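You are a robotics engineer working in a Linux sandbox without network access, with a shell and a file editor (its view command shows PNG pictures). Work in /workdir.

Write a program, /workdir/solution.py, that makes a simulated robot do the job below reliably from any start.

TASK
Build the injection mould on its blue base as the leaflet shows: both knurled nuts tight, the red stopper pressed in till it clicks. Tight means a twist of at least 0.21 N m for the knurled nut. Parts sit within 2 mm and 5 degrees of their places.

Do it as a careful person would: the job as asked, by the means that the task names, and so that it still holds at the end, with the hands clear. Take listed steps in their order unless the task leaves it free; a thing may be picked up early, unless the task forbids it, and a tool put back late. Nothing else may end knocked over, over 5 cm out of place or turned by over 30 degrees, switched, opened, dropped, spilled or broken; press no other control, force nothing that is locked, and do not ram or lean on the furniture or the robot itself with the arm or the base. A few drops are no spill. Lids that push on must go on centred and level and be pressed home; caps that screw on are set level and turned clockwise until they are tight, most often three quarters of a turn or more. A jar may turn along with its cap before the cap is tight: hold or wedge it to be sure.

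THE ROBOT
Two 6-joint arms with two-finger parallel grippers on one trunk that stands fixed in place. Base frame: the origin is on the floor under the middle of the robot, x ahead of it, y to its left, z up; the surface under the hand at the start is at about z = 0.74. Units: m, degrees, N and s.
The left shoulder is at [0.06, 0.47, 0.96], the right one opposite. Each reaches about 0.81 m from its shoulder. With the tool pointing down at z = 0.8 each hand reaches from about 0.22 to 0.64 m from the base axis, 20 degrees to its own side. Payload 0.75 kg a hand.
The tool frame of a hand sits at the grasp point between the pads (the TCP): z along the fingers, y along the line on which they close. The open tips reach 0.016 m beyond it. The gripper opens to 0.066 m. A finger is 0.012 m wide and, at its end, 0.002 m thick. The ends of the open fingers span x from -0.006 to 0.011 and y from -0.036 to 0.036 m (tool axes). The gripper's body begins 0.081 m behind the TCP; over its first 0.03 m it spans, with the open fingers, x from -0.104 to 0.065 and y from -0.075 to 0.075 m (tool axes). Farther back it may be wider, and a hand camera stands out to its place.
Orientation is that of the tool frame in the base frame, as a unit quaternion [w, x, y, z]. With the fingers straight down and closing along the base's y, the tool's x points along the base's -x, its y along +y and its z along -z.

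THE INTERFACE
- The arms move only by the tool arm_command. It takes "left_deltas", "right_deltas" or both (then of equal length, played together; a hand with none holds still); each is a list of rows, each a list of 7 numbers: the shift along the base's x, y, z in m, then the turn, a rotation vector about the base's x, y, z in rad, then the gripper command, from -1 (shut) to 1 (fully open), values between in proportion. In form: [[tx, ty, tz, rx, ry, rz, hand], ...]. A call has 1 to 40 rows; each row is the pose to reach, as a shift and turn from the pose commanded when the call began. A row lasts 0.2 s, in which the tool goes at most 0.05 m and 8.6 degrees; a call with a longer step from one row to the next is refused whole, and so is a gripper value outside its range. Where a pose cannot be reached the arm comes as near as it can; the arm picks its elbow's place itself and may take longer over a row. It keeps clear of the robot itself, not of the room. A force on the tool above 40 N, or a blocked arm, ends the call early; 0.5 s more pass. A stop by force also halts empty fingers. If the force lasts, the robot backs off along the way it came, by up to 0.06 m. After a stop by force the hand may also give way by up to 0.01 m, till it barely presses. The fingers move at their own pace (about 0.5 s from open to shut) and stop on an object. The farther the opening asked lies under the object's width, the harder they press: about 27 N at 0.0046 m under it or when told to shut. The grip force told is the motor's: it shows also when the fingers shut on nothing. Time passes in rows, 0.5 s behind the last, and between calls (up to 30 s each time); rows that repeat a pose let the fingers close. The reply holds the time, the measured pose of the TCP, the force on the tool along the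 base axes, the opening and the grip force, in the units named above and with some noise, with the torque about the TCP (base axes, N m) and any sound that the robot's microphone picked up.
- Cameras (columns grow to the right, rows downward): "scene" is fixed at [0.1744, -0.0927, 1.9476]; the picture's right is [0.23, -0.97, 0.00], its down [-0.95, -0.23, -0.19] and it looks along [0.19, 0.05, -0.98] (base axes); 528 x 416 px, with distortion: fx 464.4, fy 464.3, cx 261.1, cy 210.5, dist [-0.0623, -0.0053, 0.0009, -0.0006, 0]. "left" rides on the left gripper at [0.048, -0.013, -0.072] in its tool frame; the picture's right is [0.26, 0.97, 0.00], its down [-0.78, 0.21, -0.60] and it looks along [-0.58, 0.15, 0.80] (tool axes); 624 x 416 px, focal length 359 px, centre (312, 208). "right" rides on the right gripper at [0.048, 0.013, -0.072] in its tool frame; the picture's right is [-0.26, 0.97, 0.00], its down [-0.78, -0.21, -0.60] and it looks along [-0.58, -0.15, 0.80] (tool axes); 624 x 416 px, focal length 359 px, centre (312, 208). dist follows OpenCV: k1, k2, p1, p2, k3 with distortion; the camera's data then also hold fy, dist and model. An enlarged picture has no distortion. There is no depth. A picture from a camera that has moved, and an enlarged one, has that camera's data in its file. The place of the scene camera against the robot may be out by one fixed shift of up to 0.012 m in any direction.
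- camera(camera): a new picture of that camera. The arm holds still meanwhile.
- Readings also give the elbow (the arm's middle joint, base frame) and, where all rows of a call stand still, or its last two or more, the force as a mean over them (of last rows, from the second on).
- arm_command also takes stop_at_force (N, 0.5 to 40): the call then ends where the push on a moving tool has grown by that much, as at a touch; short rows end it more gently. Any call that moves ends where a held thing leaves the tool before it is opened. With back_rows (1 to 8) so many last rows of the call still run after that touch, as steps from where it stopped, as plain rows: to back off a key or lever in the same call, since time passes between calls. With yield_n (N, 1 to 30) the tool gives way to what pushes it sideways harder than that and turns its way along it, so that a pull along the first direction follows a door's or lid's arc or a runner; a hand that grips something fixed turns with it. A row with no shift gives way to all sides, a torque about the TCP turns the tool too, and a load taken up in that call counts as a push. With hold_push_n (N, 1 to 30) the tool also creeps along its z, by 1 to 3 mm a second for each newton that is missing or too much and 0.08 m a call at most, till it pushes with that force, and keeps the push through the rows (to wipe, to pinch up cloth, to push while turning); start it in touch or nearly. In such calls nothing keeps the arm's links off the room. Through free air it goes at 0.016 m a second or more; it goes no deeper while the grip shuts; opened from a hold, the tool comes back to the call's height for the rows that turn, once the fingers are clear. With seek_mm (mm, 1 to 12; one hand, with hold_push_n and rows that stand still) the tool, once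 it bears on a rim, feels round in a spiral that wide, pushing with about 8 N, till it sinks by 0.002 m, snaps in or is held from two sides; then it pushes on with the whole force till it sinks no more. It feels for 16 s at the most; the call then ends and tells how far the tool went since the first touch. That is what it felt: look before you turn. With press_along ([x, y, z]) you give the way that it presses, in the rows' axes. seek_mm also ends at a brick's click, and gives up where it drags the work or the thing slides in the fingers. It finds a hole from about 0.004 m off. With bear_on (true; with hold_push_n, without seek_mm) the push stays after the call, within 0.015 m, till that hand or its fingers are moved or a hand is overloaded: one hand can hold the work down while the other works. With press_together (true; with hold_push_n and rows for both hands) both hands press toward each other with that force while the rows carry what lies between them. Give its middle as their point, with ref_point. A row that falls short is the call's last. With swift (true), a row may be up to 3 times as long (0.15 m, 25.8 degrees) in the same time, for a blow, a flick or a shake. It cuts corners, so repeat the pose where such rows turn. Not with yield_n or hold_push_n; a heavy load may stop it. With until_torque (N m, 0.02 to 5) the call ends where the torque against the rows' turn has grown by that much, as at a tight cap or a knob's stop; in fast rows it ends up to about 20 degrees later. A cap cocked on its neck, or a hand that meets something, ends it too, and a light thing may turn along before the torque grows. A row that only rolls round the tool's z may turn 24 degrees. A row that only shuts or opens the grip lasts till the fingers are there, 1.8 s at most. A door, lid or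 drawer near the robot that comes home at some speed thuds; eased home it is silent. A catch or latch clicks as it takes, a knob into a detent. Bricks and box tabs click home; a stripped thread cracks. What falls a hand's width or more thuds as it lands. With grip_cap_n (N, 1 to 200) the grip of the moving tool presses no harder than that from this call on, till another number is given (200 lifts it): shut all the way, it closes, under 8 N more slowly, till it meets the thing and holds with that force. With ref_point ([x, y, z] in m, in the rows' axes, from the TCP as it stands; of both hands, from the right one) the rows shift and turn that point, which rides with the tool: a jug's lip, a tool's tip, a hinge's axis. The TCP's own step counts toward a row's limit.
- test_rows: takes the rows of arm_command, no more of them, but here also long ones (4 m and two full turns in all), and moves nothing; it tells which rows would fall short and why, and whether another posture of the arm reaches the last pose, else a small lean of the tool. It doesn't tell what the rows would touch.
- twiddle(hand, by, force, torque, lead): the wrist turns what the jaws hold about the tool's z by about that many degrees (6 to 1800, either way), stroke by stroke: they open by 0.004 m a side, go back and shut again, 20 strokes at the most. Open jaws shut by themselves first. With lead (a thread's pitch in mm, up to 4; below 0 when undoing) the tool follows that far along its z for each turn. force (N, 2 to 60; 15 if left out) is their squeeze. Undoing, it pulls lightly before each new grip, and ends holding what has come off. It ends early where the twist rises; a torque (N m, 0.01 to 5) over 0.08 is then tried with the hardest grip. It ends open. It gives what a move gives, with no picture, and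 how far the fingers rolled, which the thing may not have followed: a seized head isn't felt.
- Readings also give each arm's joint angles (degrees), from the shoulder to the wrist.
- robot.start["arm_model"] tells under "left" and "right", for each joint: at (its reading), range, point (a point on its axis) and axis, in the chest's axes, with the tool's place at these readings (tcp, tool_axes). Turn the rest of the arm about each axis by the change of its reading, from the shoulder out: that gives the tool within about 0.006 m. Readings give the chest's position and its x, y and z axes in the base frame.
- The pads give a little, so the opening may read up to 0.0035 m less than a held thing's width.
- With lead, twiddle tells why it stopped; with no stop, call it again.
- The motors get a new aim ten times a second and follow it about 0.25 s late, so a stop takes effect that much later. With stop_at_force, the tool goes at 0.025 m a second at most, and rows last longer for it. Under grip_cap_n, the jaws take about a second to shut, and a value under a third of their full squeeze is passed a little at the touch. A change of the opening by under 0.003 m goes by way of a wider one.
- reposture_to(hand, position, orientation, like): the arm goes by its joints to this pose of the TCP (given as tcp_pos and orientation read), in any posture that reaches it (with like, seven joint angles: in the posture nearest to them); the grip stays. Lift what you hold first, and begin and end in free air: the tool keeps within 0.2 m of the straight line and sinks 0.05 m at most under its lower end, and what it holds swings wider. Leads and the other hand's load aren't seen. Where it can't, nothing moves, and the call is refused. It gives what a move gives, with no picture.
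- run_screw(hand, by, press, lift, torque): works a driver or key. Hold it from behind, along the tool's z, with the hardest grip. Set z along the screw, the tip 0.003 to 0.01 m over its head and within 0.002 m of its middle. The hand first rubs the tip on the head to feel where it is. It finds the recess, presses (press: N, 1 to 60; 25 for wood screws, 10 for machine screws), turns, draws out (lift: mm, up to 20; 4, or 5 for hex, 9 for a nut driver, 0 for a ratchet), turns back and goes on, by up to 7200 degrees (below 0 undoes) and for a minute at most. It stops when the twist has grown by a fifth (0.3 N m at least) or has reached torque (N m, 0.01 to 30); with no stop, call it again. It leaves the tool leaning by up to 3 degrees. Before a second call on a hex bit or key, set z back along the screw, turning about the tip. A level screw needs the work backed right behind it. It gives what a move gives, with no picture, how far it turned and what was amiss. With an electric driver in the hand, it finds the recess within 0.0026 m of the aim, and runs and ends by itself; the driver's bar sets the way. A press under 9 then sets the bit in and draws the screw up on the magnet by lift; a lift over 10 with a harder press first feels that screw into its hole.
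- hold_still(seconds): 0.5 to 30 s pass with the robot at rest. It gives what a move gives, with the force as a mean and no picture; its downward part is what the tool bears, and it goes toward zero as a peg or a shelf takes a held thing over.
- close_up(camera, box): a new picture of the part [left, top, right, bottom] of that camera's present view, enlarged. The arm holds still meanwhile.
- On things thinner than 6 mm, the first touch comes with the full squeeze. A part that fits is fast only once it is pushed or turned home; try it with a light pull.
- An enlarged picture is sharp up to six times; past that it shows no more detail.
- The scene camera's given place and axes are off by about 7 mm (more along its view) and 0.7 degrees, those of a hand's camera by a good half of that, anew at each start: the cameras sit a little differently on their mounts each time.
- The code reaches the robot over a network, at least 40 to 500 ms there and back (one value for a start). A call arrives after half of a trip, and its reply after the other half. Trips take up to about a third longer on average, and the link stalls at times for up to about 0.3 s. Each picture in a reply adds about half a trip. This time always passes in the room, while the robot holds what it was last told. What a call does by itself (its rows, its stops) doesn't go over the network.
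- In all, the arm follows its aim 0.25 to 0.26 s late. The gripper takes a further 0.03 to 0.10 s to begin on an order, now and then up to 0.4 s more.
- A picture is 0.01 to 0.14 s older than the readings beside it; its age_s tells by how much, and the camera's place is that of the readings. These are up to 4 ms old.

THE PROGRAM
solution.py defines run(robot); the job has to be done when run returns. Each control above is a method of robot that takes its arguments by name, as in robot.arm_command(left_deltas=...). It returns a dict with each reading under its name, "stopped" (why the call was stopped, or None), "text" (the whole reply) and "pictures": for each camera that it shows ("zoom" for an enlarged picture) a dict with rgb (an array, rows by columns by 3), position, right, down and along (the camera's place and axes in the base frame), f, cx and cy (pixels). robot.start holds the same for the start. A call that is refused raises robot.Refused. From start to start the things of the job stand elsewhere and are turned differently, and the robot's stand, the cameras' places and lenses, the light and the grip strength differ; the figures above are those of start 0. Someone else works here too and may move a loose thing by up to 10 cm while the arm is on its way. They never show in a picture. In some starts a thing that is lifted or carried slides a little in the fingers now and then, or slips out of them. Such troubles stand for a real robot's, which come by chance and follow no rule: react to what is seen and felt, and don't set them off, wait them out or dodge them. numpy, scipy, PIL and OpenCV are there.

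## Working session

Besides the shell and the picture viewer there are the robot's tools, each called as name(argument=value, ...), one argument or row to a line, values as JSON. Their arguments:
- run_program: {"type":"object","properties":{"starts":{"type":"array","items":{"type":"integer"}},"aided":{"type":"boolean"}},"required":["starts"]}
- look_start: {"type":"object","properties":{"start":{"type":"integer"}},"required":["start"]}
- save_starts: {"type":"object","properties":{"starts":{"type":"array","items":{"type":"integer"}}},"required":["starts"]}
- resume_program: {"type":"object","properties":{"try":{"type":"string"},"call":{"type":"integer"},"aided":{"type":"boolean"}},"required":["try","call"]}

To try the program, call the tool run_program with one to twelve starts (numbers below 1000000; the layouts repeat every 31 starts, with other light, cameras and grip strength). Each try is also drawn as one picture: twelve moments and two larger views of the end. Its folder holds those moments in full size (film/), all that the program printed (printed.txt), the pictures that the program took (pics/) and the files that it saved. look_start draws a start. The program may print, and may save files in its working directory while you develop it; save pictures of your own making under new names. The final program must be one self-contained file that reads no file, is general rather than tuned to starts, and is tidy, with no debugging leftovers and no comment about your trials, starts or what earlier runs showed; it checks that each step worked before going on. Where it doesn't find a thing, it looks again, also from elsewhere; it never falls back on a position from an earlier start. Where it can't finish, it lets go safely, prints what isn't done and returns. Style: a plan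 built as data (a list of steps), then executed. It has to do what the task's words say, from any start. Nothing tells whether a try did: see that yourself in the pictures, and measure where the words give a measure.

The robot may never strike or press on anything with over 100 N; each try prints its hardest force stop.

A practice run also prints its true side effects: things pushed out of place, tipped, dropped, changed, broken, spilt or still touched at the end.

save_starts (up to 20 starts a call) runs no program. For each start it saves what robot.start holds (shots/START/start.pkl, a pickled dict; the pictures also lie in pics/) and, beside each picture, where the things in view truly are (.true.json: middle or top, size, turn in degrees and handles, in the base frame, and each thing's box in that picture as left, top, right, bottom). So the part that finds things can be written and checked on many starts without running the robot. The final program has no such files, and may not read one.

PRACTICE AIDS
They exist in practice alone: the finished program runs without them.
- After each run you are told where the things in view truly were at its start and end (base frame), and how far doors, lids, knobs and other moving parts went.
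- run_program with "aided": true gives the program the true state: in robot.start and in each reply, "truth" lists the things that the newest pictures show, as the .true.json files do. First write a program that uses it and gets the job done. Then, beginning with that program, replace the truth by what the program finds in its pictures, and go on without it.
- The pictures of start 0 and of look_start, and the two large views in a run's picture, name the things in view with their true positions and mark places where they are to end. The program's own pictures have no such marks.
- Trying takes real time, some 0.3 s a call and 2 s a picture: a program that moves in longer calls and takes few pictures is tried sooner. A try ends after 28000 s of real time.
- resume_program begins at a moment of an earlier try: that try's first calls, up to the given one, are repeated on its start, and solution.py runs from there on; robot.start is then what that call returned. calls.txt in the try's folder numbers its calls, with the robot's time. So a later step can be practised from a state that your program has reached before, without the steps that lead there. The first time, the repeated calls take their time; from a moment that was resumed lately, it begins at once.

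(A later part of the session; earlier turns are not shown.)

View /tmp/m.png

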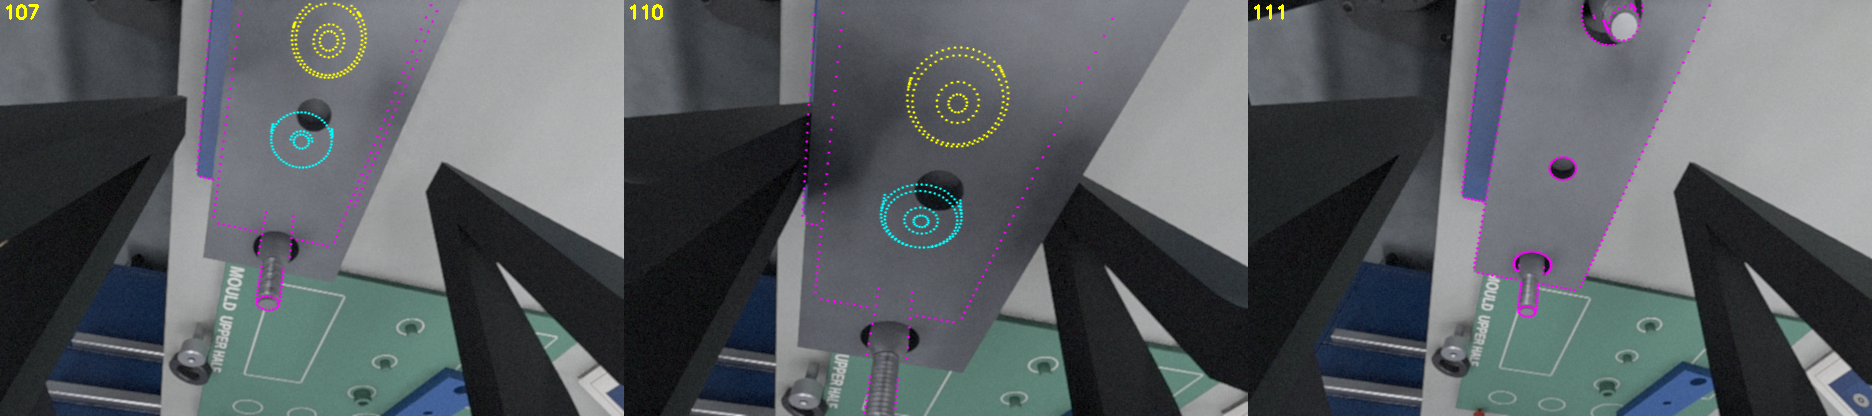

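```bash
cd /workdir; ls; wc -l src/*.py
```

```text
dev
lay.py
mont.py
pics
runs
shots
solution.py
src
start0
   104 src/a_geom.py
   149 src/b_shape.py
   177 src/c_view.py
   108 src/d_kin.py
    46 src/e_bench.py
    57 src/e_parts.py
   139 src/f_calib.py
   272 src/g_find.py
   205 src/h_arm.py
   215 src/i_plan.py
   116 src/j_scene.py
    15 src/k_steps.py
   199 src/l_look.py
   185 src/m_hand.py
   238 src/n_build.py
    66 src/z_main.py
  2291 total
```

```bash
cd /workdir; cat src/n_build.py src/z_main.py
```

```text
# ---------------------------------------------------------------- building

# How a part is set off its aim, time after time, where it does not go in: a shift in x and y, and a turn that moves its ends (mm).
HOPS = [radius * towards(2.4 * count) + twist * Z for count, (radius, twist) in enumerate(
    [(0, 0), (0, 0), (0, 0.5), (0.8, -0.5), (0.8, 0), (0.8, 0.8), (0, 0), (0.5, -0.8), (1.5, 0), (1.5, 0.4), (1.5, -0.4), (1.5, 0), (1.5, 0)])]
STROKE = 160 * DEG  # the wrist turns a nut from this far back to this far ahead
TWIST = 0.37        # N m at the motor that a nut is tightened with; its friction takes about 0.055 N m of that
LEAST_TWIST = 0.31  # and what will do, and still leaves over 0.21 N m, where the fingers slip before


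class Fitting:
    """A held part on its way down to its seat. Heights are those of its underside over the table, in mm."""

    def __init__(self, scene, arm, seat, frame):
        self.scene, self.arm, self.seat, self.frame = scene, arm, seat, frame
        self.short = round(gap(frame, scene.standing() @ seat.frame)[2] / MM)  # how far over its seat it is let go
        self.bias = 0.0

    def at(self, height, hop=0 * X):
        kind = self.seat.kind
        step = np.array([*hop[:2], height + self.bias - self.seat.z, 0, 0, 0 if kind.round else hop[2] / (0.4 * kind.size.max())])
        return nudge(kind.like(self.scene.target(self.seat), self.frame), step * MM)

    @property
    def off(self):
        return gap(self.arm.carried, self.at(0))[:3] / MM

    @property
    def height(self):
        return self.off[2]

    def gauge(self, height):
        """Touches down beside the seat on a face of known height, if there is room, so as to read heights without bias."""
        arm, asides = self.arm, np.outer((9, -9), self.scene.standing()[:3, 1])
        tools = [[self.at(height, share * aside) for aside in asides] for share in (0.5, 1)] @ inv(arm.grip)
        costs = tool_costs(arm, tools, arm.girth, 0, self.scene.relief()).sum(0)
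        if costs.min() < NEVER:
            aside = asides[costs.argmin()]
            arm.bring(self.at(height + 4, aside), 0.4)
            arm.bring(self.at(height - 4, aside), 0.08)
            note("   gauge", self.off)
            self.bias = np.clip(self.bias + self.height - height, -3, 3) if self.height < height + 3.5 else 0
            arm.bring(self.at(self.height + 5, 0.6 * aside), 0.2)


class Fitter(Handler):
    """Fits the parts into the mould."""

    def next_move(self, part, seat):
        """The part's next move toward a seat, by way of other places if need be, and whether it is the last."""
        relief = self.scene.relief(part)
        stations = [Station(part.frame[None], 0.03, 0)] + seat.stations(self.scene.standing())
        goals = range(1, len(stations))
        move = (route(self.arms, part.kind, stations, goals, relief)
                or route(self.arms, part.kind, stations + free_stations(part.kind, self.scene.bench.frame, relief), goals, relief))
        return move, move is not None and move.target in goals

    def fetch(self, seat):
        """Gets a part one move nearer to a seat; gives its fitting once the hand holds it right over the seat."""
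        scene, kind = self.scene, seat.kind
        self.need(kind)
        parts = sorted((part for part in scene.loose if part.kind is kind), key=lambda part: norm(gap(part.frame, scene.target(seat))[:3]))
        for part in parts:
            move, last = self.next_move(part, seat)
            if move:
                self.pick(part, move)
                return self.line_up(Fitting(scene, move.arm, seat, move.frame)) if last else self.put_down(move.arm, move.frame)
        if not any(self.free_part(part) for part in parts):
            scene.lose(parts[0])
            raise Trouble(f"the {kind.name} cannot be grasped where it lies")

    def line_up(self, job):
        """Takes the held part over its seat, and looks at the grip and the mould on the way."""
        scene, arm, seat, planned = self.scene, job.arm, job.seat, job.arm.grip
        if norm(job.off[:2]) < 4 and job.height < seat.gates[0] - 3:
            self.check_grip(arm)
            return Fitting(scene, arm, seat, seat.kind.like(job.frame, arm.carried))
        self.travel(arm, self.vantage(arm, job.at(seat.gates[0] + 22) @ inv(arm.grip), scene.target(seat)[:3, 3]))
        self.check_grip(arm)
        self.sight_mould(arm)
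        if norm(gap(arm.grip, planned) * [1, 1, 1, 0.04, 0.04, 0.04]) > 3 * MM:
            frame = cheapest_pose(arm, seat.stations(scene.standing()), scene.relief())
            if frame is None:
                raise Trouble(f"the {seat.kind.name} lies badly in the fingers")
            job = Fitting(scene, arm, seat, frame)
        if norm(job.off[:2]) > 8 or norm(gap(arm.carried, job.frame)[3:]) > 10 * DEG:
            self.travel(arm, job.at(seat.gates[0] + 10) @ inv(arm.grip))
        return job

    def look_again(self, arm):
        self.check_grip(arm)
        self.sight_mould(arm, slightly=True)

    def sink(self, job, aim, enough, speed):
        """Lowers the part toward a height. Until it gets low enough, lifts it a little and tries again."""
        arm = job.arm
        for count, hop in enumerate(HOPS):
            arm.bring(job.at(aim, hop), speed)
            note("   sunk", aim, job.off, "OK" if job.height < enough else "BLOCKED")
            if job.height < enough:
                return
            arm.bring(job.at(job.height + 6, HOPS[(count + 1) % len(HOPS)]), 0.2)
            if count % 3 == 0:
                self.look_again(arm)
        if job.seat.kind is BUSH and job.height < job.seat.gates[-1] + 3:
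            self.scene.unseat(*self.scene.seats_of(CAVITY))
        raise arm.balk(f"the {arm.held.name} does not go in")

    def lower(self, job):
        """Takes the part down through each gate in turn, and on to its seat."""
        rest = job.seat.z + job.short
        floor, aim = rest if job.short else rest - 3, None
        for gate in job.seat.gates:
            if job.height > gate + 8:
                job.arm.bring(job.at(gate + 5), 0.4)
            if job.height > gate - 3.5:
                aim = max(gate - 7, floor)
                self.sink(job, aim, max(gate - 3.5, rest + 2), 0.08)
        if aim != floor or job.height > rest + 2.5:
            self.sink(job, floor, rest + (3.5 if job.short else 2.5), 0.25)

    def verify(self, arm, seat, part):
        """Looks whether a part that has been let go sits in its seat, and counts it to the mould if so."""
        scene, kind, start = self.scene, seat.kind, arm.tool
        play, proud = (1.05 if kind is CAVITY else 3) * MM, (6 if kind is PIN else 3) * MM
        back = unit((start @ arm.sight.mount)[:3, 2] * [-1, -1, 0])
        asides = [0.03 * back + 0.02 * Z if kind.plate else None] + [0.02 * back + 0.02 * np.cross(Z, back) + 0.025 * Z] * (kind is not CAVITY)
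        for aside in asides:
            if aside is not None:
                self.travel(arm, self.clear_of_things(arm, shift(aside) @ start))
            view = self.sight_mould(arm, [(kind.shape, part.frame)])
            home = kind.like(scene.base @ seat.frame, part.frame)
            screens, prior = [(scene.mould(), scene.base)], stiffness(1, 1, 1.5, 2, 2, 2)
            fits = [locate(kind.shape, shift(Z * lift * MM) @ home, view, prior, 0.003, screens, 1) for lift in (0, 4, 9)]
            found = max(fits, key=lambda f: f.score + 0.04 * (f is fits[0]))
            off = gap(inv(scene.base) @ found.frame, inv(scene.base) @ home)
            note("  seated", kind.name, found.score, off / np.repeat([MM, DEG], 3), view=view.frame, items=[(kind.name, found.frame)])
            astray = norm(off[:2]) + abs(off[5]) * 0.4 * kind.size[0] * kind.plate
            if found.score > 0.43 and astray < play and off[2] < proud and norm(off[3:5]) < (3 if kind.plate else 6) * DEG:
                return scene.seat(part, seat)
        if found.score > 0.45:
            part.frame, part.fresh = found.frame, True
        else:
            scene.lose(part)
        raise Trouble(f"the {kind.name} does not sit right")

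    def let_go(self, job):
        self.verify(job.arm, job.seat, self.release(job.arm, job.at(job.seat.z)))

    def recover(self):
        """Also looks whether the pins still stand, as long as no plate holds them."""
        super().recover()
        for seat in [] if self.scene.seats_of(RETAINER) else self.scene.seats_of(PIN):
            arm = self.look_down(self.scene.target(seat)[:3, 3], 0, 0.19)
            self.verify(arm, seat, self.scene.unseat(seat))

    def put_in(self, seat):
        if job := self.fetch(seat):
            self.lower(job)
            self.let_go(job)

    def stand_in_recess(self, seat):
        """The recess is so shallow that the hand first feels for the height of its rim."""
        if job := self.fetch(seat):
            arm, rim = job.arm, seat.gates[0]
            for count, hop in enumerate(HOPS):
                if count % 3 == 0:
                    job.gauge(rim)
                arm.settle(job.at(rim + 3.5, hop) @ inv(arm.grip), 0.6 * MM)
                arm.bring(job.at(rim - 6, hop), 0.08)
                note("   sunk", job.off)
                if job.height < rim - 2.5:
                    return self.let_go(job)
                arm.bring(job.at(job.height + 5, hop), 0.2)
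                if count % 3 == 2:
                    self.look_again(arm)
            raise arm.balk("the pin does not go into its recess")

    def lay_centred(self, seat):
        """Nothing guides this plate well, so the hand centres it just over its seat and lets it go there."""
        if job := self.fetch(seat):
            self.lower(job)
            hover = job.height + 3
            job.arm.bring(job.at(hover), 0.2)
            self.look_again(job.arm)
            job.arm.settle(job.at(hover) @ inv(job.arm.grip), 0.4 * MM, 0.058)
            note("   hover", job.off)
            self.let_go(job)

    def screw_on(self, seat):
        """Sets a nut over its stud, where it rests on the thread, and turns it down until it is tight."""
        if job := self.fetch(seat):
            arm, stud = job.arm, seat.gates[0]
            if job.height > stud - 3:
                arm.bring(job.at(stud + 5), 0.4)
                self.sink(job, stud - 7, stud - 3.5, 0.08)
                arm.bring(job.at(stud - 10), 0.12)
            nut = self.open_hand(arm, job.at(seat.z))
            tight = self.screw_down(arm, nut.frame[:3, 3])
            self.withdraw(arm, nut)
            if not tight:
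                raise Trouble("the nut does not get tight")
            self.verify(arm, seat, nut)

    def screw_down(self, arm, middle):
        """Turns the nut there by long quick strokes while it runs freely, and by small steps once it resists."""
        twists, free = [], True
        for _ in range(20):
            arm.set_jaws(arm.girth + PLAY)
            arm.moor()
            arm.roll(-STROKE if free else -60 * DEG)
            arm.settle(pose(hand_turn(heading(-arm.tool[:3, 0])), middle) @ shift(-TIP * [0.4 if free else 1, 0, 0.75]), MM)
            arm.set_jaws(0)
            if free:
                free = not arm.roll(STROKE, until_torque=0.12)
            else:
                twists.append(arm.tighten(TWIST))
                free = twists[-1] < TWIST / 2
                if twists[-1] > TWIST or sum(twist > LEAST_TWIST for twist in twists) > 2:
                    return True
        return False

    def press_in(self, seat):
        """Puts the stopper's stem into its hole and bears on it ever harder until it is heard to click."""
        if job := self.fetch(seat):
            arm, rim, forces = job.arm, seat.gates[0], [6, 9, 12, 16, 20, 26]
            arm.bring(job.at(rim + 5), 0.4)
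            arm.heard = ""
            self.sink(job, rim - 6, rim - 2.5, 0.08)
            while not ("snap" in arm.heard or "click" in arm.heard):
                if not forces:
                    raise arm.balk("the stopper does not click")
                arm.bear_down(forces.pop(0))
                note("   pressed", job.off)
            arm.follow([arm.q])
            self.scene.seat(self.release(arm, job.at(seat.z)), seat)


# ---------------------------------------------------------------- the plan

Step = namedtuple("Step", "words act is_done")
TRIES = 20  # how often a step is taken up at most, counting each move that only brings a part nearer


def fitting(words, skill, *seat):
    seat = Seat(*seat)
    return Step(words, functools.partial(skill, seat=seat), lambda scene: seat in scene.fitted)


PLAN = [
    Step("find the trays and the parts", Fitter.take_stock, bool),
    Step("draw the base within easy reach", Fitter.draw_base, lambda scene: scene.placed),
    fitting("put the first spacer block on its pillar", Fitter.put_in, SPACER, -58, 18, (126, 107, 27)),
    fitting("put the second spacer block on its pillar", Fitter.put_in, SPACER, 58, 18, (126, 107, 27)),
    fitting("put the ejector plate on the guide pins", Fitter.put_in, EJECTOR, 0, 18, (60,)),
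    fitting("stand the first ejector pin on its head", Fitter.stand_in_recess, PIN, -17, 24, (28,)),
    fitting("stand the second ejector pin on its head", Fitter.stand_in_recess, PIN, 17, 24, (28,)),
    fitting("put the retainer plate over the pins", Fitter.put_in, RETAINER, 0, 28, (87, 60)),
    fitting("put the first return spring on its guide pin", Fitter.put_in, SPRING, -34, 37.8, (61,)),
    fitting("put the second return spring on its guide pin", Fitter.put_in, SPRING, 34, 37.8, (61,)),
    fitting("put the core plate on the pillars", Fitter.put_in, CORE, 0, 60.8, (126, 107, 87)),
    fitting("put the first core insert into its pocket", Fitter.put_in, INSERT, -17, 68.8, (87, 77)),
    fitting("put the second core insert into its pocket", Fitter.put_in, INSERT, 17, 68.8, (87, 77)),
    fitting("lay the cavity plate on the core plate", Fitter.lay_centred, CAVITY, 0, 76.8, (126, 87)),
    fitting("put the first guide bush on its pillar", Fitter.put_in, BUSH, -58, 76.8, (126, 107, 97)),
    fitting("put the second guide bush on its pillar", Fitter.put_in, BUSH, 58, 76.8, (126, 107, 97)),
    fitting("put the top plate on the bushes", Fitter.put_in, TOP, 0, 96.8, (126, 108)),
    fitting("screw the first knurled nut tight", Fitter.screw_on, NUT, -58, 108.8, (126,)),
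    fitting("screw the second knurled nut tight", Fitter.screw_on, NUT, 58, 108.8, (126,)),
    fitting("put the sprue bush into the top plate", Fitter.put_in, SPRUE, 0, 90.8, (109, 97)),
    fitting("put the locating ring round the sprue bush", Fitter.put_in, RING, 0, 108.8, (123,)),
    fitting("press the stopper in till it clicks", Fitter.press_in, STOPPER, 0, 115.8, (123,)),
]


def open_steps(fitter):
    return [step for step in PLAN if fitter.scene is None or not step.is_done(fitter.scene)]


def attempt(act, fitter):
    """Tells whether an act went through without trouble."""
    try:
        act(fitter)
    except (Trouble, fitter.robot.Refused, np.linalg.LinAlgError) as trouble:
        print("Trouble:", trouble)
        note("TROUBLE", repr(trouble))
        return False
    return True


def run(robot):
    fitter, tries = Fitter(robot), Counter()
    while (steps := open_steps(fitter)) and tries[steps[0]] < TRIES:
        tries[steps[0]] += 1
        note("STEP", steps[0].words, tries[steps[0]], state=_dump(fitter))
        if not attempt(steps[0].act, fitter) and fitter.scene:
            any(attempt(Fitter.recover, fitter) for _ in range(3))
    note("END", state=_dump(fitter))
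    for _ in range(3):
        if fitter.scene is None or attempt(Fitter.recover, fitter) and attempt(Fitter.park, fitter):
            break
    print("\n".join("Not done: " + step.words for step in steps) or "The mould is built.")
```

```bash
cd /workdir; cat src/m_hand.py
```

```text
# ---------------------------------------------------------------- handling

def between_pads(kind, frame):
    """A part's pose in the tool's frame once the closing fingers have centred it and set it square."""
    if kind.round and abs(frame[1, 2]) < 0.7:
        turn = swing(frame[:3, 2], frame[:3, 2] * [1, 0, 1])
    else:
        across = frame[:3, np.abs(frame[1, :3]).argmax()]
        turn = swing(across, Y * across[1])
    return pose(rot(turn) @ frame[:3, :3], frame[:3, 3] * [1, 0, 1])


def top_of(kind, frame):
    return carry(frame, kind.points)[:, 2].max()


class Handler(Watcher):
    """Takes, puts down and drags things."""

    def approach(self, arm, part, tool, opening):
        """Looks at a part from over a pose, and goes down to that pose as the part truly lies."""
        kind, before = part.kind, part.frame
        up, depth = unit(Z - tool[:3, 1] * tool[2, 1]), top_of(kind, before) - carry(tool, TIP)[2]
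        hover = shift(up * (depth + 0.022)) @ tool
        self.park(arm)
        self.travel(arm, hover, OPEN if self.roomy(hover) else opening)
        self.confirm(arm, part)
        change = gap(part.frame, before)
        if norm(change[:3]) > 0.006 or norm(change[3:]) > 6 * DEG:
            raise Trouble(f"the {kind.name} has moved")
        if norm(gap(part.frame, self.scene.base)[:2]) < 0.07 and part.frame[2, 3] > TABLE + 0.02:
            self.sight_mould(arm, [(kind.shape, part.frame)])
        tool = part.frame @ inv(before) @ tool
        arm.set_jaws(opening)
        arm.settle(shift(up * (depth + 0.006)) @ tool, 2 * MM)
        for _ in range(2):
            arm.glide(tool, 0.25)
            if gap(arm.tool, tool)[2] < 1.8 * MM:
                return
            tool = shift(-MM * Z) @ tool
        if gap(arm.tool, tool)[2] > 2 * MM + max(3 * MM, 0.35 * depth):
            raise arm.balk(f"the fingers did not get down at the {kind.name}")

    def pick(self, part, move):
        arm, kind = move.arm, part.kind
        self.approach(arm, part, shift(-1.5 * MM * Z * (kind is PIN)) @ move.pick, move.girth + PLAY)
        grip = between_pads(kind, inv(arm.tool) @ part.frame)
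        arm.set_jaws(0)
        note("  gripped", kind.name, arm.width / MM, "of", move.girth / MM, arm.reply[arm.hand + "_grasp_force"])
        if not -4.5 * MM < arm.width - move.girth < 2 * MM:
            self.scene.lose(part)
            arm.set_jaws(move.girth + PLAY)
            raise arm.balk(f"the fingers missed the {kind.name}")
        self.scene.loose.remove(part)
        arm.held, arm.grip, arm.girth = kind, grip, move.girth

    def open_hand(self, arm, frame):
        """Lets go of the held part, which should come to rest at that pose."""
        self.scene.loose.append(Part(arm.held, frame))
        arm.held = None
        arm.set_jaws(arm.girth + PLAY)
        return self.scene.loose[-1]

    def withdraw(self, arm, part):
        arm.set_jaws(arm.girth + PLAY)
        arm.rise(top_of(part.kind, part.frame) - carry(arm.tool, TIP)[2] + 0.024)
        return part

    def release(self, arm, frame):
        return self.withdraw(arm, self.open_hand(arm, frame))

    def put_down(self, arm, frame):
        self.travel(arm, shift(0.03 * Z) @ frame @ inv(arm.grip))
        self.check_grip(arm)
        if tool_costs(arm, shift(3 * MM * Z) @ frame[None] @ inv(arm.grip), arm.girth, 0, self.scene.relief(), 70 * DEG)[0] >= NEVER:
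            frame = arm.held.resting(arm.carried[:3, :3], np.r_[frame[:2, 3], carry(frame, arm.held.points)[:, 2].min()])
        arm.bring(shift(0.006 * Z) @ frame)
        arm.bring(shift(-0.0015 * Z) @ frame, 0.12)
        self.confirm(arm, self.release(arm, frame))

    def shift_part(self, part, zone):
        """Puts a part somewhere outside a zone; tells whether there was a way to."""
        scene = self.scene
        stations = [Station(part.frame[None], 0.03, 0)] + free_stations(part.kind, scene.bench.frame, scene.relief(part, [zone]))
        move = route(self.arms, part.kind, stations, range(1, len(stations)), scene.relief(part))
        if move:
            self.pick(part, move)
            self.put_down(move.arm, move.frame)
        return move is not None

    def drag_plate(self, part):
        """Draws a plate by one of its holes to where it can be grasped; tells whether there was a way to."""
        drag = drag_for(self.arms, part.kind, part.frame, self.scene.bench.frame, self.scene.relief(part))
        if drag:
            arm, start, end, frame = drag
            self.approach(arm, part, start, 0)
            before, part.frame = part.frame, frame
            arm.glide(end, 0.2)
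            arm.glide(shift(gap(end, arm.tool)[:3] * [0.8, 0.8, 0]) @ end, 0.2)
            arm.follow([arm.q])
            note("  dragged", gap(end, start)[:3] / MM, gap(arm.tool, end)[:3] / MM, gap(frame, before)[5] / DEG)
            arm.glide(shift(0.01 * Z - 0.025 * arm.tool[:3, 2]) @ arm.tool)
            part.fresh = False
            self.scene.lose(part)
            self.look_for(part)
        return drag is not None

    def free_part(self, part):
        """Makes a part easier to grasp; tells whether there was a way to."""
        around = Shape().rod(part.kind.size.max() / MM + 100, 0, 30), shift(part.frame[:3, 3])
        others = sorted(self.scene.loose, key=lambda other: norm(gap(other.frame, part.frame)[:3]))[1:]
        near = [other for other in others if nearby([(other.kind.shape, other.frame)], part.frame[:3, 3], part.kind.size.max() / 2 + 0.04)]
        return self.drag_plate(part) or any(self.shift_part(other, around) for other in near)

    def draw_base(self):
        """Clears a lane and draws the base by its pillars to where both arms reach it with upright hands."""
        scene = self.scene
        self.need(BASE)
        site = scene.best_site(self.arms)
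        note("site", None if site is None else site[:3, 3] / MM, "from", scene.base[:3, 3] / MM)
        if site is not None and any(self.shift_part(part, scene.lane(site)) for part in scene.in_lane(site)):
            return
        holds = {arm: None if site is None else pillar_hold(arm, scene.standing(), site, scene.relief()) for arm in self.arms}
        if all(hold is not None for hold in holds.values()):
            self.park()
            self.tow({arm: self.grasp_pillar(arm, hold) for arm, hold in holds.items()}, site)
            for arm in self.arms:
                arm.set_jaws(PILLAR + 6 * MM + PLAY)
                arm.glide(shift(0.03 * Z - 0.03 * arm.tool[:3, 2]) @ arm.tool)
            self.sight_mould(arm)
            if norm(gap(scene.base, site)[:2]) > 0.012:
                raise Trouble("the base did not get to its site")
        scene.placed = True

    def grasp_pillar(self, arm, hold):
        """Takes hold of a pillar at about that pose against the base; gives the pose that came of it."""
        scene = self.scene
        self.travel(arm, shift(0.03 * Z) @ scene.base @ hold @ shift(-0.03 * Z), PILLAR + 6 * MM + PLAY)
        self.sight_mould(arm)
        arm.glide(scene.base @ hold)
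        arm.set_jaws(0)
        if abs(arm.width - PILLAR) > 4 * MM:
            raise arm.balk("the fingers missed the pillar")
        return inv(scene.standing()) @ arm.tool

    def tow(self, holds, site):
        start, self.scene.base = self.scene.standing(), site
        way = gap(site, start)
        count = int(norm(way[:3]) / 0.012 + norm(way[3:]) / (4 * DEG)) + 4
        shares = (1 - np.cos(np.pi * np.arange(1, count + 1) / count)) / 2
        drive({arm: arm.lead([arm.angles(nudge(start, share * way) @ hold) for share in shares]) for arm, hold in holds.items()})
        for _ in range(3):
            lags = {arm: np.clip(gap(site @ hold, arm.tool)[:3], -0.012, 0.012) * [1, 1, 0] for arm, hold in holds.items()}
            note("  lags", *[lag / MM for lag in lags.values()], *[arm.reply[arm.hand + "_ft_force"] for arm in holds])
            if max(map(norm, lags.values())) < 0.004:
                break
            drive({arm: [arm.linkage.angles(shift(share * lag) @ arm.linkage.tool(arm.aim)) for share in (0.3, 0.6, 0.9, 0.9)]
                   for arm, lag in lags.items()})
        drive({arm: arm.lead([arm.q] * 2) for arm in holds})

    def recover(self):
        """After a trouble: frees and lifts the hands, puts down what they hold, and looks for what has gone missing."""
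        scene = self.scene
        for arm in self.arms:
            if arm.has_lost():
                back = arm.origin - arm.tool[:3, 3]
                scene.lose(Part(arm.held, shift(unit(back) * min(0.1, 0.7 * norm(back))) @ arm.carried))
                arm.held = None
            if not arm.held and arm.opening < arm.width - 2 * MM:
                arm.set_jaws(arm.width + PLAY)
            if arm.adrift or scene.relief().clearance(arm.tool, finger_points(round(arm.width, 3)), 12) < 0.01:
                arm.rise(0.025)
        for arm in self.arms:
            if arm.held:
                stations = free_stations(arm.held, scene.bench.frame, scene.relief())
                frame = cheapest_pose(arm, stations, scene.relief())
                if frame is None:
                    frame = min((station.frames[0] for station in stations), key=lambda frame: norm(gap(frame, arm.rest)[:3]))
                    frame = arm.held.resting(arm.carried[:3, :3], np.r_[frame[:2, 3], carry(frame, arm.held.points)[:, 2].min()])
                self.put_down(arm, frame)
        for part in list(scene.missing):
            if part.frame is not None:
                self.look_for(part)
```

```bash
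cd /workdir; cat src/l_look.py
```

```text
# ---------------------------------------------------------------- looking

# Poses from which an arm surveys the bench: ahead of and inward from its shoulder, height, inward yaw, lean.
SURVEY = ((0.27, 0.02, 1.03, 0, -20), (0.27, 0.20, 1.03, 0, -20), (0.30, 0.34, 1.03, 0, -20), (0.24, 0.40, 1.03, 10, -12),
          (0.36, 0.42, 1.0, 20, 5), (0.38, 0.27, 0.98, -70, 0), (0.45, 0.22, 1.0, 0, -3), (0.46, 0.0, 1.0, 0, -7),
          (0.42, -0.03, 0.98, 80, -10))
MOULD_PRIOR = stiffness(4, 4, 1.5, 0.3, 0.3, 1)


class Watcher:
    """Moves the arms about, and keeps what is known of the bench up to date by their cameras."""

    def __init__(self, robot):
        self.robot, self.arms, self.scene = robot, [], None
        self.asides = itertools.cycle((0, 0.04, -0.04, 0.02, -0.02))  # each survey looks from other places

    def survey(self):
        """Each arm's shots of the whole bench."""
        shots, aside = [[], []], next(self.asides)
        for arm, own in zip(self.arms, shots):
            side, foot = arm.linkage.side, arm.linkage.shoulder * [1, 1, 0]
            arm.opening = OPEN
            for x, y, z, yaw, lean in SURVEY:
                tool = pose(hand_turn(side * (yaw * DEG - 8 * aside), lean * DEG), foot + [x, side * (y - aside), z])
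                arm.follow(arm.timed(arm.line(arm.tool, tool)))
                own.append(arm.shoot())
            arm.follow(arm.timed(arm.line(arm.tool, arm.rest)))
        return shots

    def views_of(self, shots):
        return [anchored(arm.sight.view(shot), self.scene.bench) for arm, own in zip(self.arms, shots) for shot in own]

    def take_stock(self):
        """Calibrates arms and cameras on the trays, and finds the parts."""
        self.arms, self.scene = both_arms(self.robot), None
        for arm in self.arms[::-1]:
            arm.reposture(arm.angles(arm.rest))
        shots = self.survey()
        bench = calibrate([arm.sight for arm in self.arms], shots)
        if bench is None:
            raise Trouble("the trays were not made out")
        self.scene = Scene(bench, find_leaflet([arm.sight.view(shot) for arm, own in zip(self.arms, shots) for shot in own], bench.frame))
        views = self.views_of(shots)
        self.scene.search(views, list(self.scene.missing))
        if self.scene.missing:
            self.scene.search(views + self.views_of(self.survey()), list(self.scene.missing))

    def need(self, kind):
        """Looks over the whole bench again unless the base, or a loose part of that kind, is known."""
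        def known():
            return not self.scene.lacks(kind) or any(part.kind is kind for part in self.scene.loose)

        if not known():
            self.park()
            views = self.views_of(self.survey())
            for part in list(self.scene.missing):
                self.pursue(views, part, FAINT)
        if not known():
            raise Trouble(f"the {kind.name} was not found")

    def pursue(self, views, part, least):
        """Searches the views for a missing part, and looks closely at one doubtful find after another."""
        for _ in range(4):
            if not self.scene.search(views, [part], least) or self.recognise(self.look_down(part.frame[:3, 3], 0, 0.16), part):
                break
            part.frame = None

    def look_down(self, place, turn, distance):
        """Looks at a place with the nearer arm, from about that far (degrees) round it."""
        arm = min(self.arms, key=lambda arm: norm(place - arm.linkage.shoulder) + 0.1 * norm(place - arm.tool[:3, 3]))
        eye, outward = arm.sight.mount[:3, 3], heading(place - arm.linkage.shoulder)
        turns, leans, spans = np.mgrid[-105:106:15, -15:31:5, 1:1.7:0.3].reshape(3, -1)
        tools = np.array([pose(hand_turn(outward + a * DEG, b * DEG), place) @ shift(span * distance * unit(eye - 0.03 * Z) - eye)
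                          for a, b, span in zip(turns, leans, spans)])
        costs = tool_costs(arm, tools, OPEN, 0, self.scene.relief()) + np.abs(turns - turn) / 50 + 2 * spans
        self.park(arm)
        if costs.min() < NEVER:
            self.travel(arm, tools[costs.argmin()], OPEN)
        return arm

    def look_for(self, part):
        """Looks from three sides about the place where a part went missing."""
        place, views, part.frame = np.r_[part.frame[:2, 3], TABLE + 0.01], [], None
        for turn, least in ((0, None), (75, SURE), (-75, FAINT)):
            if part in self.scene.missing:
                views.append(anchored(self.look_down(place, turn, 0.32).look(), self.scene.bench))
                if least:
                    self.pursue(views, part, least)

    def roomy(self, tool):
        """Whether the fingers can open wide at that pose."""
        return self.scene.relief().clearance(tool, finger_points(OPEN), 30) > 0.003

    def travel(self, arm, goal, opening=None):
        """Takes the tool to a pose over all that is in the way; the fingers open on the way if there is room for it."""
        arm.moor()
        if opening is not None and self.roomy(arm.tool):
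            arm.opening = min(opening, OPEN)
        arm.follow(way_to(arm, goal, self.scene.relief()))
        if opening is not None:
            arm.set_jaws(opening)

    def park(self, but=None):
        for arm in self.arms:
            if arm is not but and norm(gap(arm.tool, arm.rest)[:3]) > 0.03:
                self.travel(arm, arm.sight.tool(np.r_[arm.angles(arm.rest)[:5], np.clip(arm.q[5], -0.8, 0.8)]))

    def foreseen(self, arm, q):
        """A view with the geometry that the camera has at those readings."""
        return arm.sight.view(Shot(self.robot.start["pictures"][arm.hand], q, arm.width), arm.load)

    def close_view(self, arm, points, border=0.015):
        """A picture enlarged around the points."""
        whole = self.foreseen(arm, arm.q)
        pixels = whole.pixels(points)
        size = np.ptp(pixels, axis=0) + 2 * border * whole.focal / norm(points.mean(0) - whole.eye)
        share = max(*(size / whole.size), 0.25)
        if share > 0.75:
            return arm.look()
        corner = np.clip((pixels.min(0) + pixels.max(0) - share * whole.size) / 2, 0, (1 - share) * whole.size)
        return arm.look(np.r_[corner, corner + share * whole.size])

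    def clear_of_things(self, arm, tool, relief=None):
        """The pose, raised as far as it takes to keep the hand and what it holds well off everything."""
        points = np.vstack([arm.cargo, finger_points(round(arm.width, 3)), body_points(arm.linkage.side)])
        return shift(Z * max(0.014 - (relief or self.scene.relief()).clearance(tool, points, 6), 0)) @ tool

    def vantage(self, arm, over, point):
        """A pose near over from which the camera, past the held part, tells best where a point of the mould is."""
        scene, options = self.scene, []
        mould, relief = scene.mould(), scene.relief()
        lever = np.c_[np.eye(3), skew(scene.base[:3, 3] - point)] * np.array([[1], [1], [0.3]])
        for aside in np.vstack([0 * X, 0.025 * spokes(8), 0.05 * spokes(8), 0.075 * spokes(8)]):
            tool = self.clear_of_things(arm, shift(aside) @ over, relief)
            if not options or tool_costs(arm, tool, 0, 0) < NEVER:
                trace = Trace(self.foreseen(arm, arm.angles(tool)), mould, scene.base, [(arm.held.shape, tool @ arm.grip)])
                slopes = trace.slopes(scene.base)
                spread = np.trace(lever @ np.linalg.solve(slopes.T * trace.weight @ slopes / 6 + MOULD_PRIOR, lever.T))
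                options.append((spread + (0.006 * norm(gap(tool, over))) ** 2 + (0.3 * MM) ** 2 * aside.any(), tool))
        note("  vantage", options[0][0] ** 0.5 / MM, min(o[0] for o in options) ** 0.5 / MM, gap(min(options, key=lambda option: option[0])[1], over)[:3] / MM)
        return min(options, key=lambda option: option[0])[1]

    def recognise(self, arm, part):
        """Looks at a loose part from nearby and sets its pose right, or counts it as missing; tells whether it is there."""
        if self.roomy(arm.tool):
            arm.set_jaws(OPEN)
        kind, scene, view = part.kind, self.scene, arm.look()
        screens, lying_pin = nearby(scene.things(part), part.frame[:3, 3], 0.15), kind is PIN and part.frame[2, 2] < 0.9
        tilt = 0.7 if np.abs(part.frame[2, :3]).max() > 0.9995 else 4
        found = locate(kind.shape, part.frame, view, stiffness(5, 5, 1, tilt, tilt, 5), 0.008, screens)
        if kind is PIN:  # it mirrors its surroundings, so that only a faint outline tells
            merit, least = found.score, 0.3 if lying_pin else 0.2
        else:
            merit, least = merit_of(kind, found, [view], Relief(scene.floors + screens)), 0.3 if part.fresh or kind in (NUT, SPRUE) else 0.45
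        note("  confirm", kind.name, merit, gap(found.frame, part.frame) / np.repeat([MM, DEG], 3), view=view.frame, items=[(kind.name, found.frame)])
        if merit < least:
            scene.lose(part)
        else:
            part.frame = kind.like(head_first(found.frame, [view], screens)[1] if lying_pin else found.frame, part.frame)
        return merit >= least

    def confirm(self, arm, part):
        if not self.recognise(arm, part):
            raise Trouble(f"the {part.kind.name} is not where it was")

    def check_grip(self, arm):
        """Looks how the part lies in the fingers; tells whether it could be made out."""
        kind, prior = arm.held, stiffness(2, 0.5, 1.5, 1.5, 6, 1.5, axes=arm.tool)
        view = self.close_view(arm, carry(arm.carried, kind.points))
        screens = [(self.scene.mould().pegs(), self.scene.base)]
        fits = [locate(kind.shape, arm.carried, view, prior, 0.005, screens)]
        if fits[0].score < 0.62 or norm(gap(fits[0].frame, arm.carried) * [1, 1, 1, 0.04, 0.04, 0.04]) > 2 * MM:
            for sunk, turned in itertools.product((0, 5, 10), (0, -10, 10, -25, 25)):
                guess = shift(-sunk * MM * Z) @ arm.tool @ about(0.7 * TIP, Y * turned * DEG) @ arm.grip
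                found = locate(kind.shape, guess, view, prior, 0.005, screens, 1)
                fits.append(found._replace(score=found.score - 0.03))
        found = max(fits, key=lambda f: f.score)
        note("  grip", kind.name, found.score, gap(inv(arm.tool) @ found.frame, arm.grip) / np.repeat([MM, DEG], 3), view=view.frame, items=[(kind.name, found.frame)])
        if found.score > 0.35:
            arm.grip = inv(arm.tool) @ found.frame
        return found.score > 0.35

    def sight_mould(self, arm, screens=(), slightly=False):
        """Sets the mould's pose right by a new picture, which it gives back."""
        scene, view = self.scene, arm.look()
        screens = [(arm.held.shape, arm.carried)] if arm.held else screens
        if slightly:
            found = fit(scene.mould(), scene.base, [view], stiffness(0.5, 0.5, 0.3, 0.1, 0.1, 0.2), None, screens, (6, 4, 3))
        else:
            found = locate(scene.mould(), scene.standing(), view, MOULD_PRIOR, 0.008, screens)
        note("  mould", found.score, found.support, gap(found.frame, scene.base if slightly else scene.standing()) / np.repeat([MM, DEG], 3), view=view.frame, items=[("mould base", found.frame)] + [(s.kind.name, found.frame @ s.frame) for s in scene.fitted])
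        if found.score > 0.35:
            scene.base = found.frame
        elif not slightly:
            scene.lose(Part(BASE, scene.base))
            raise Trouble("the mould is not where it was")
        return view
```

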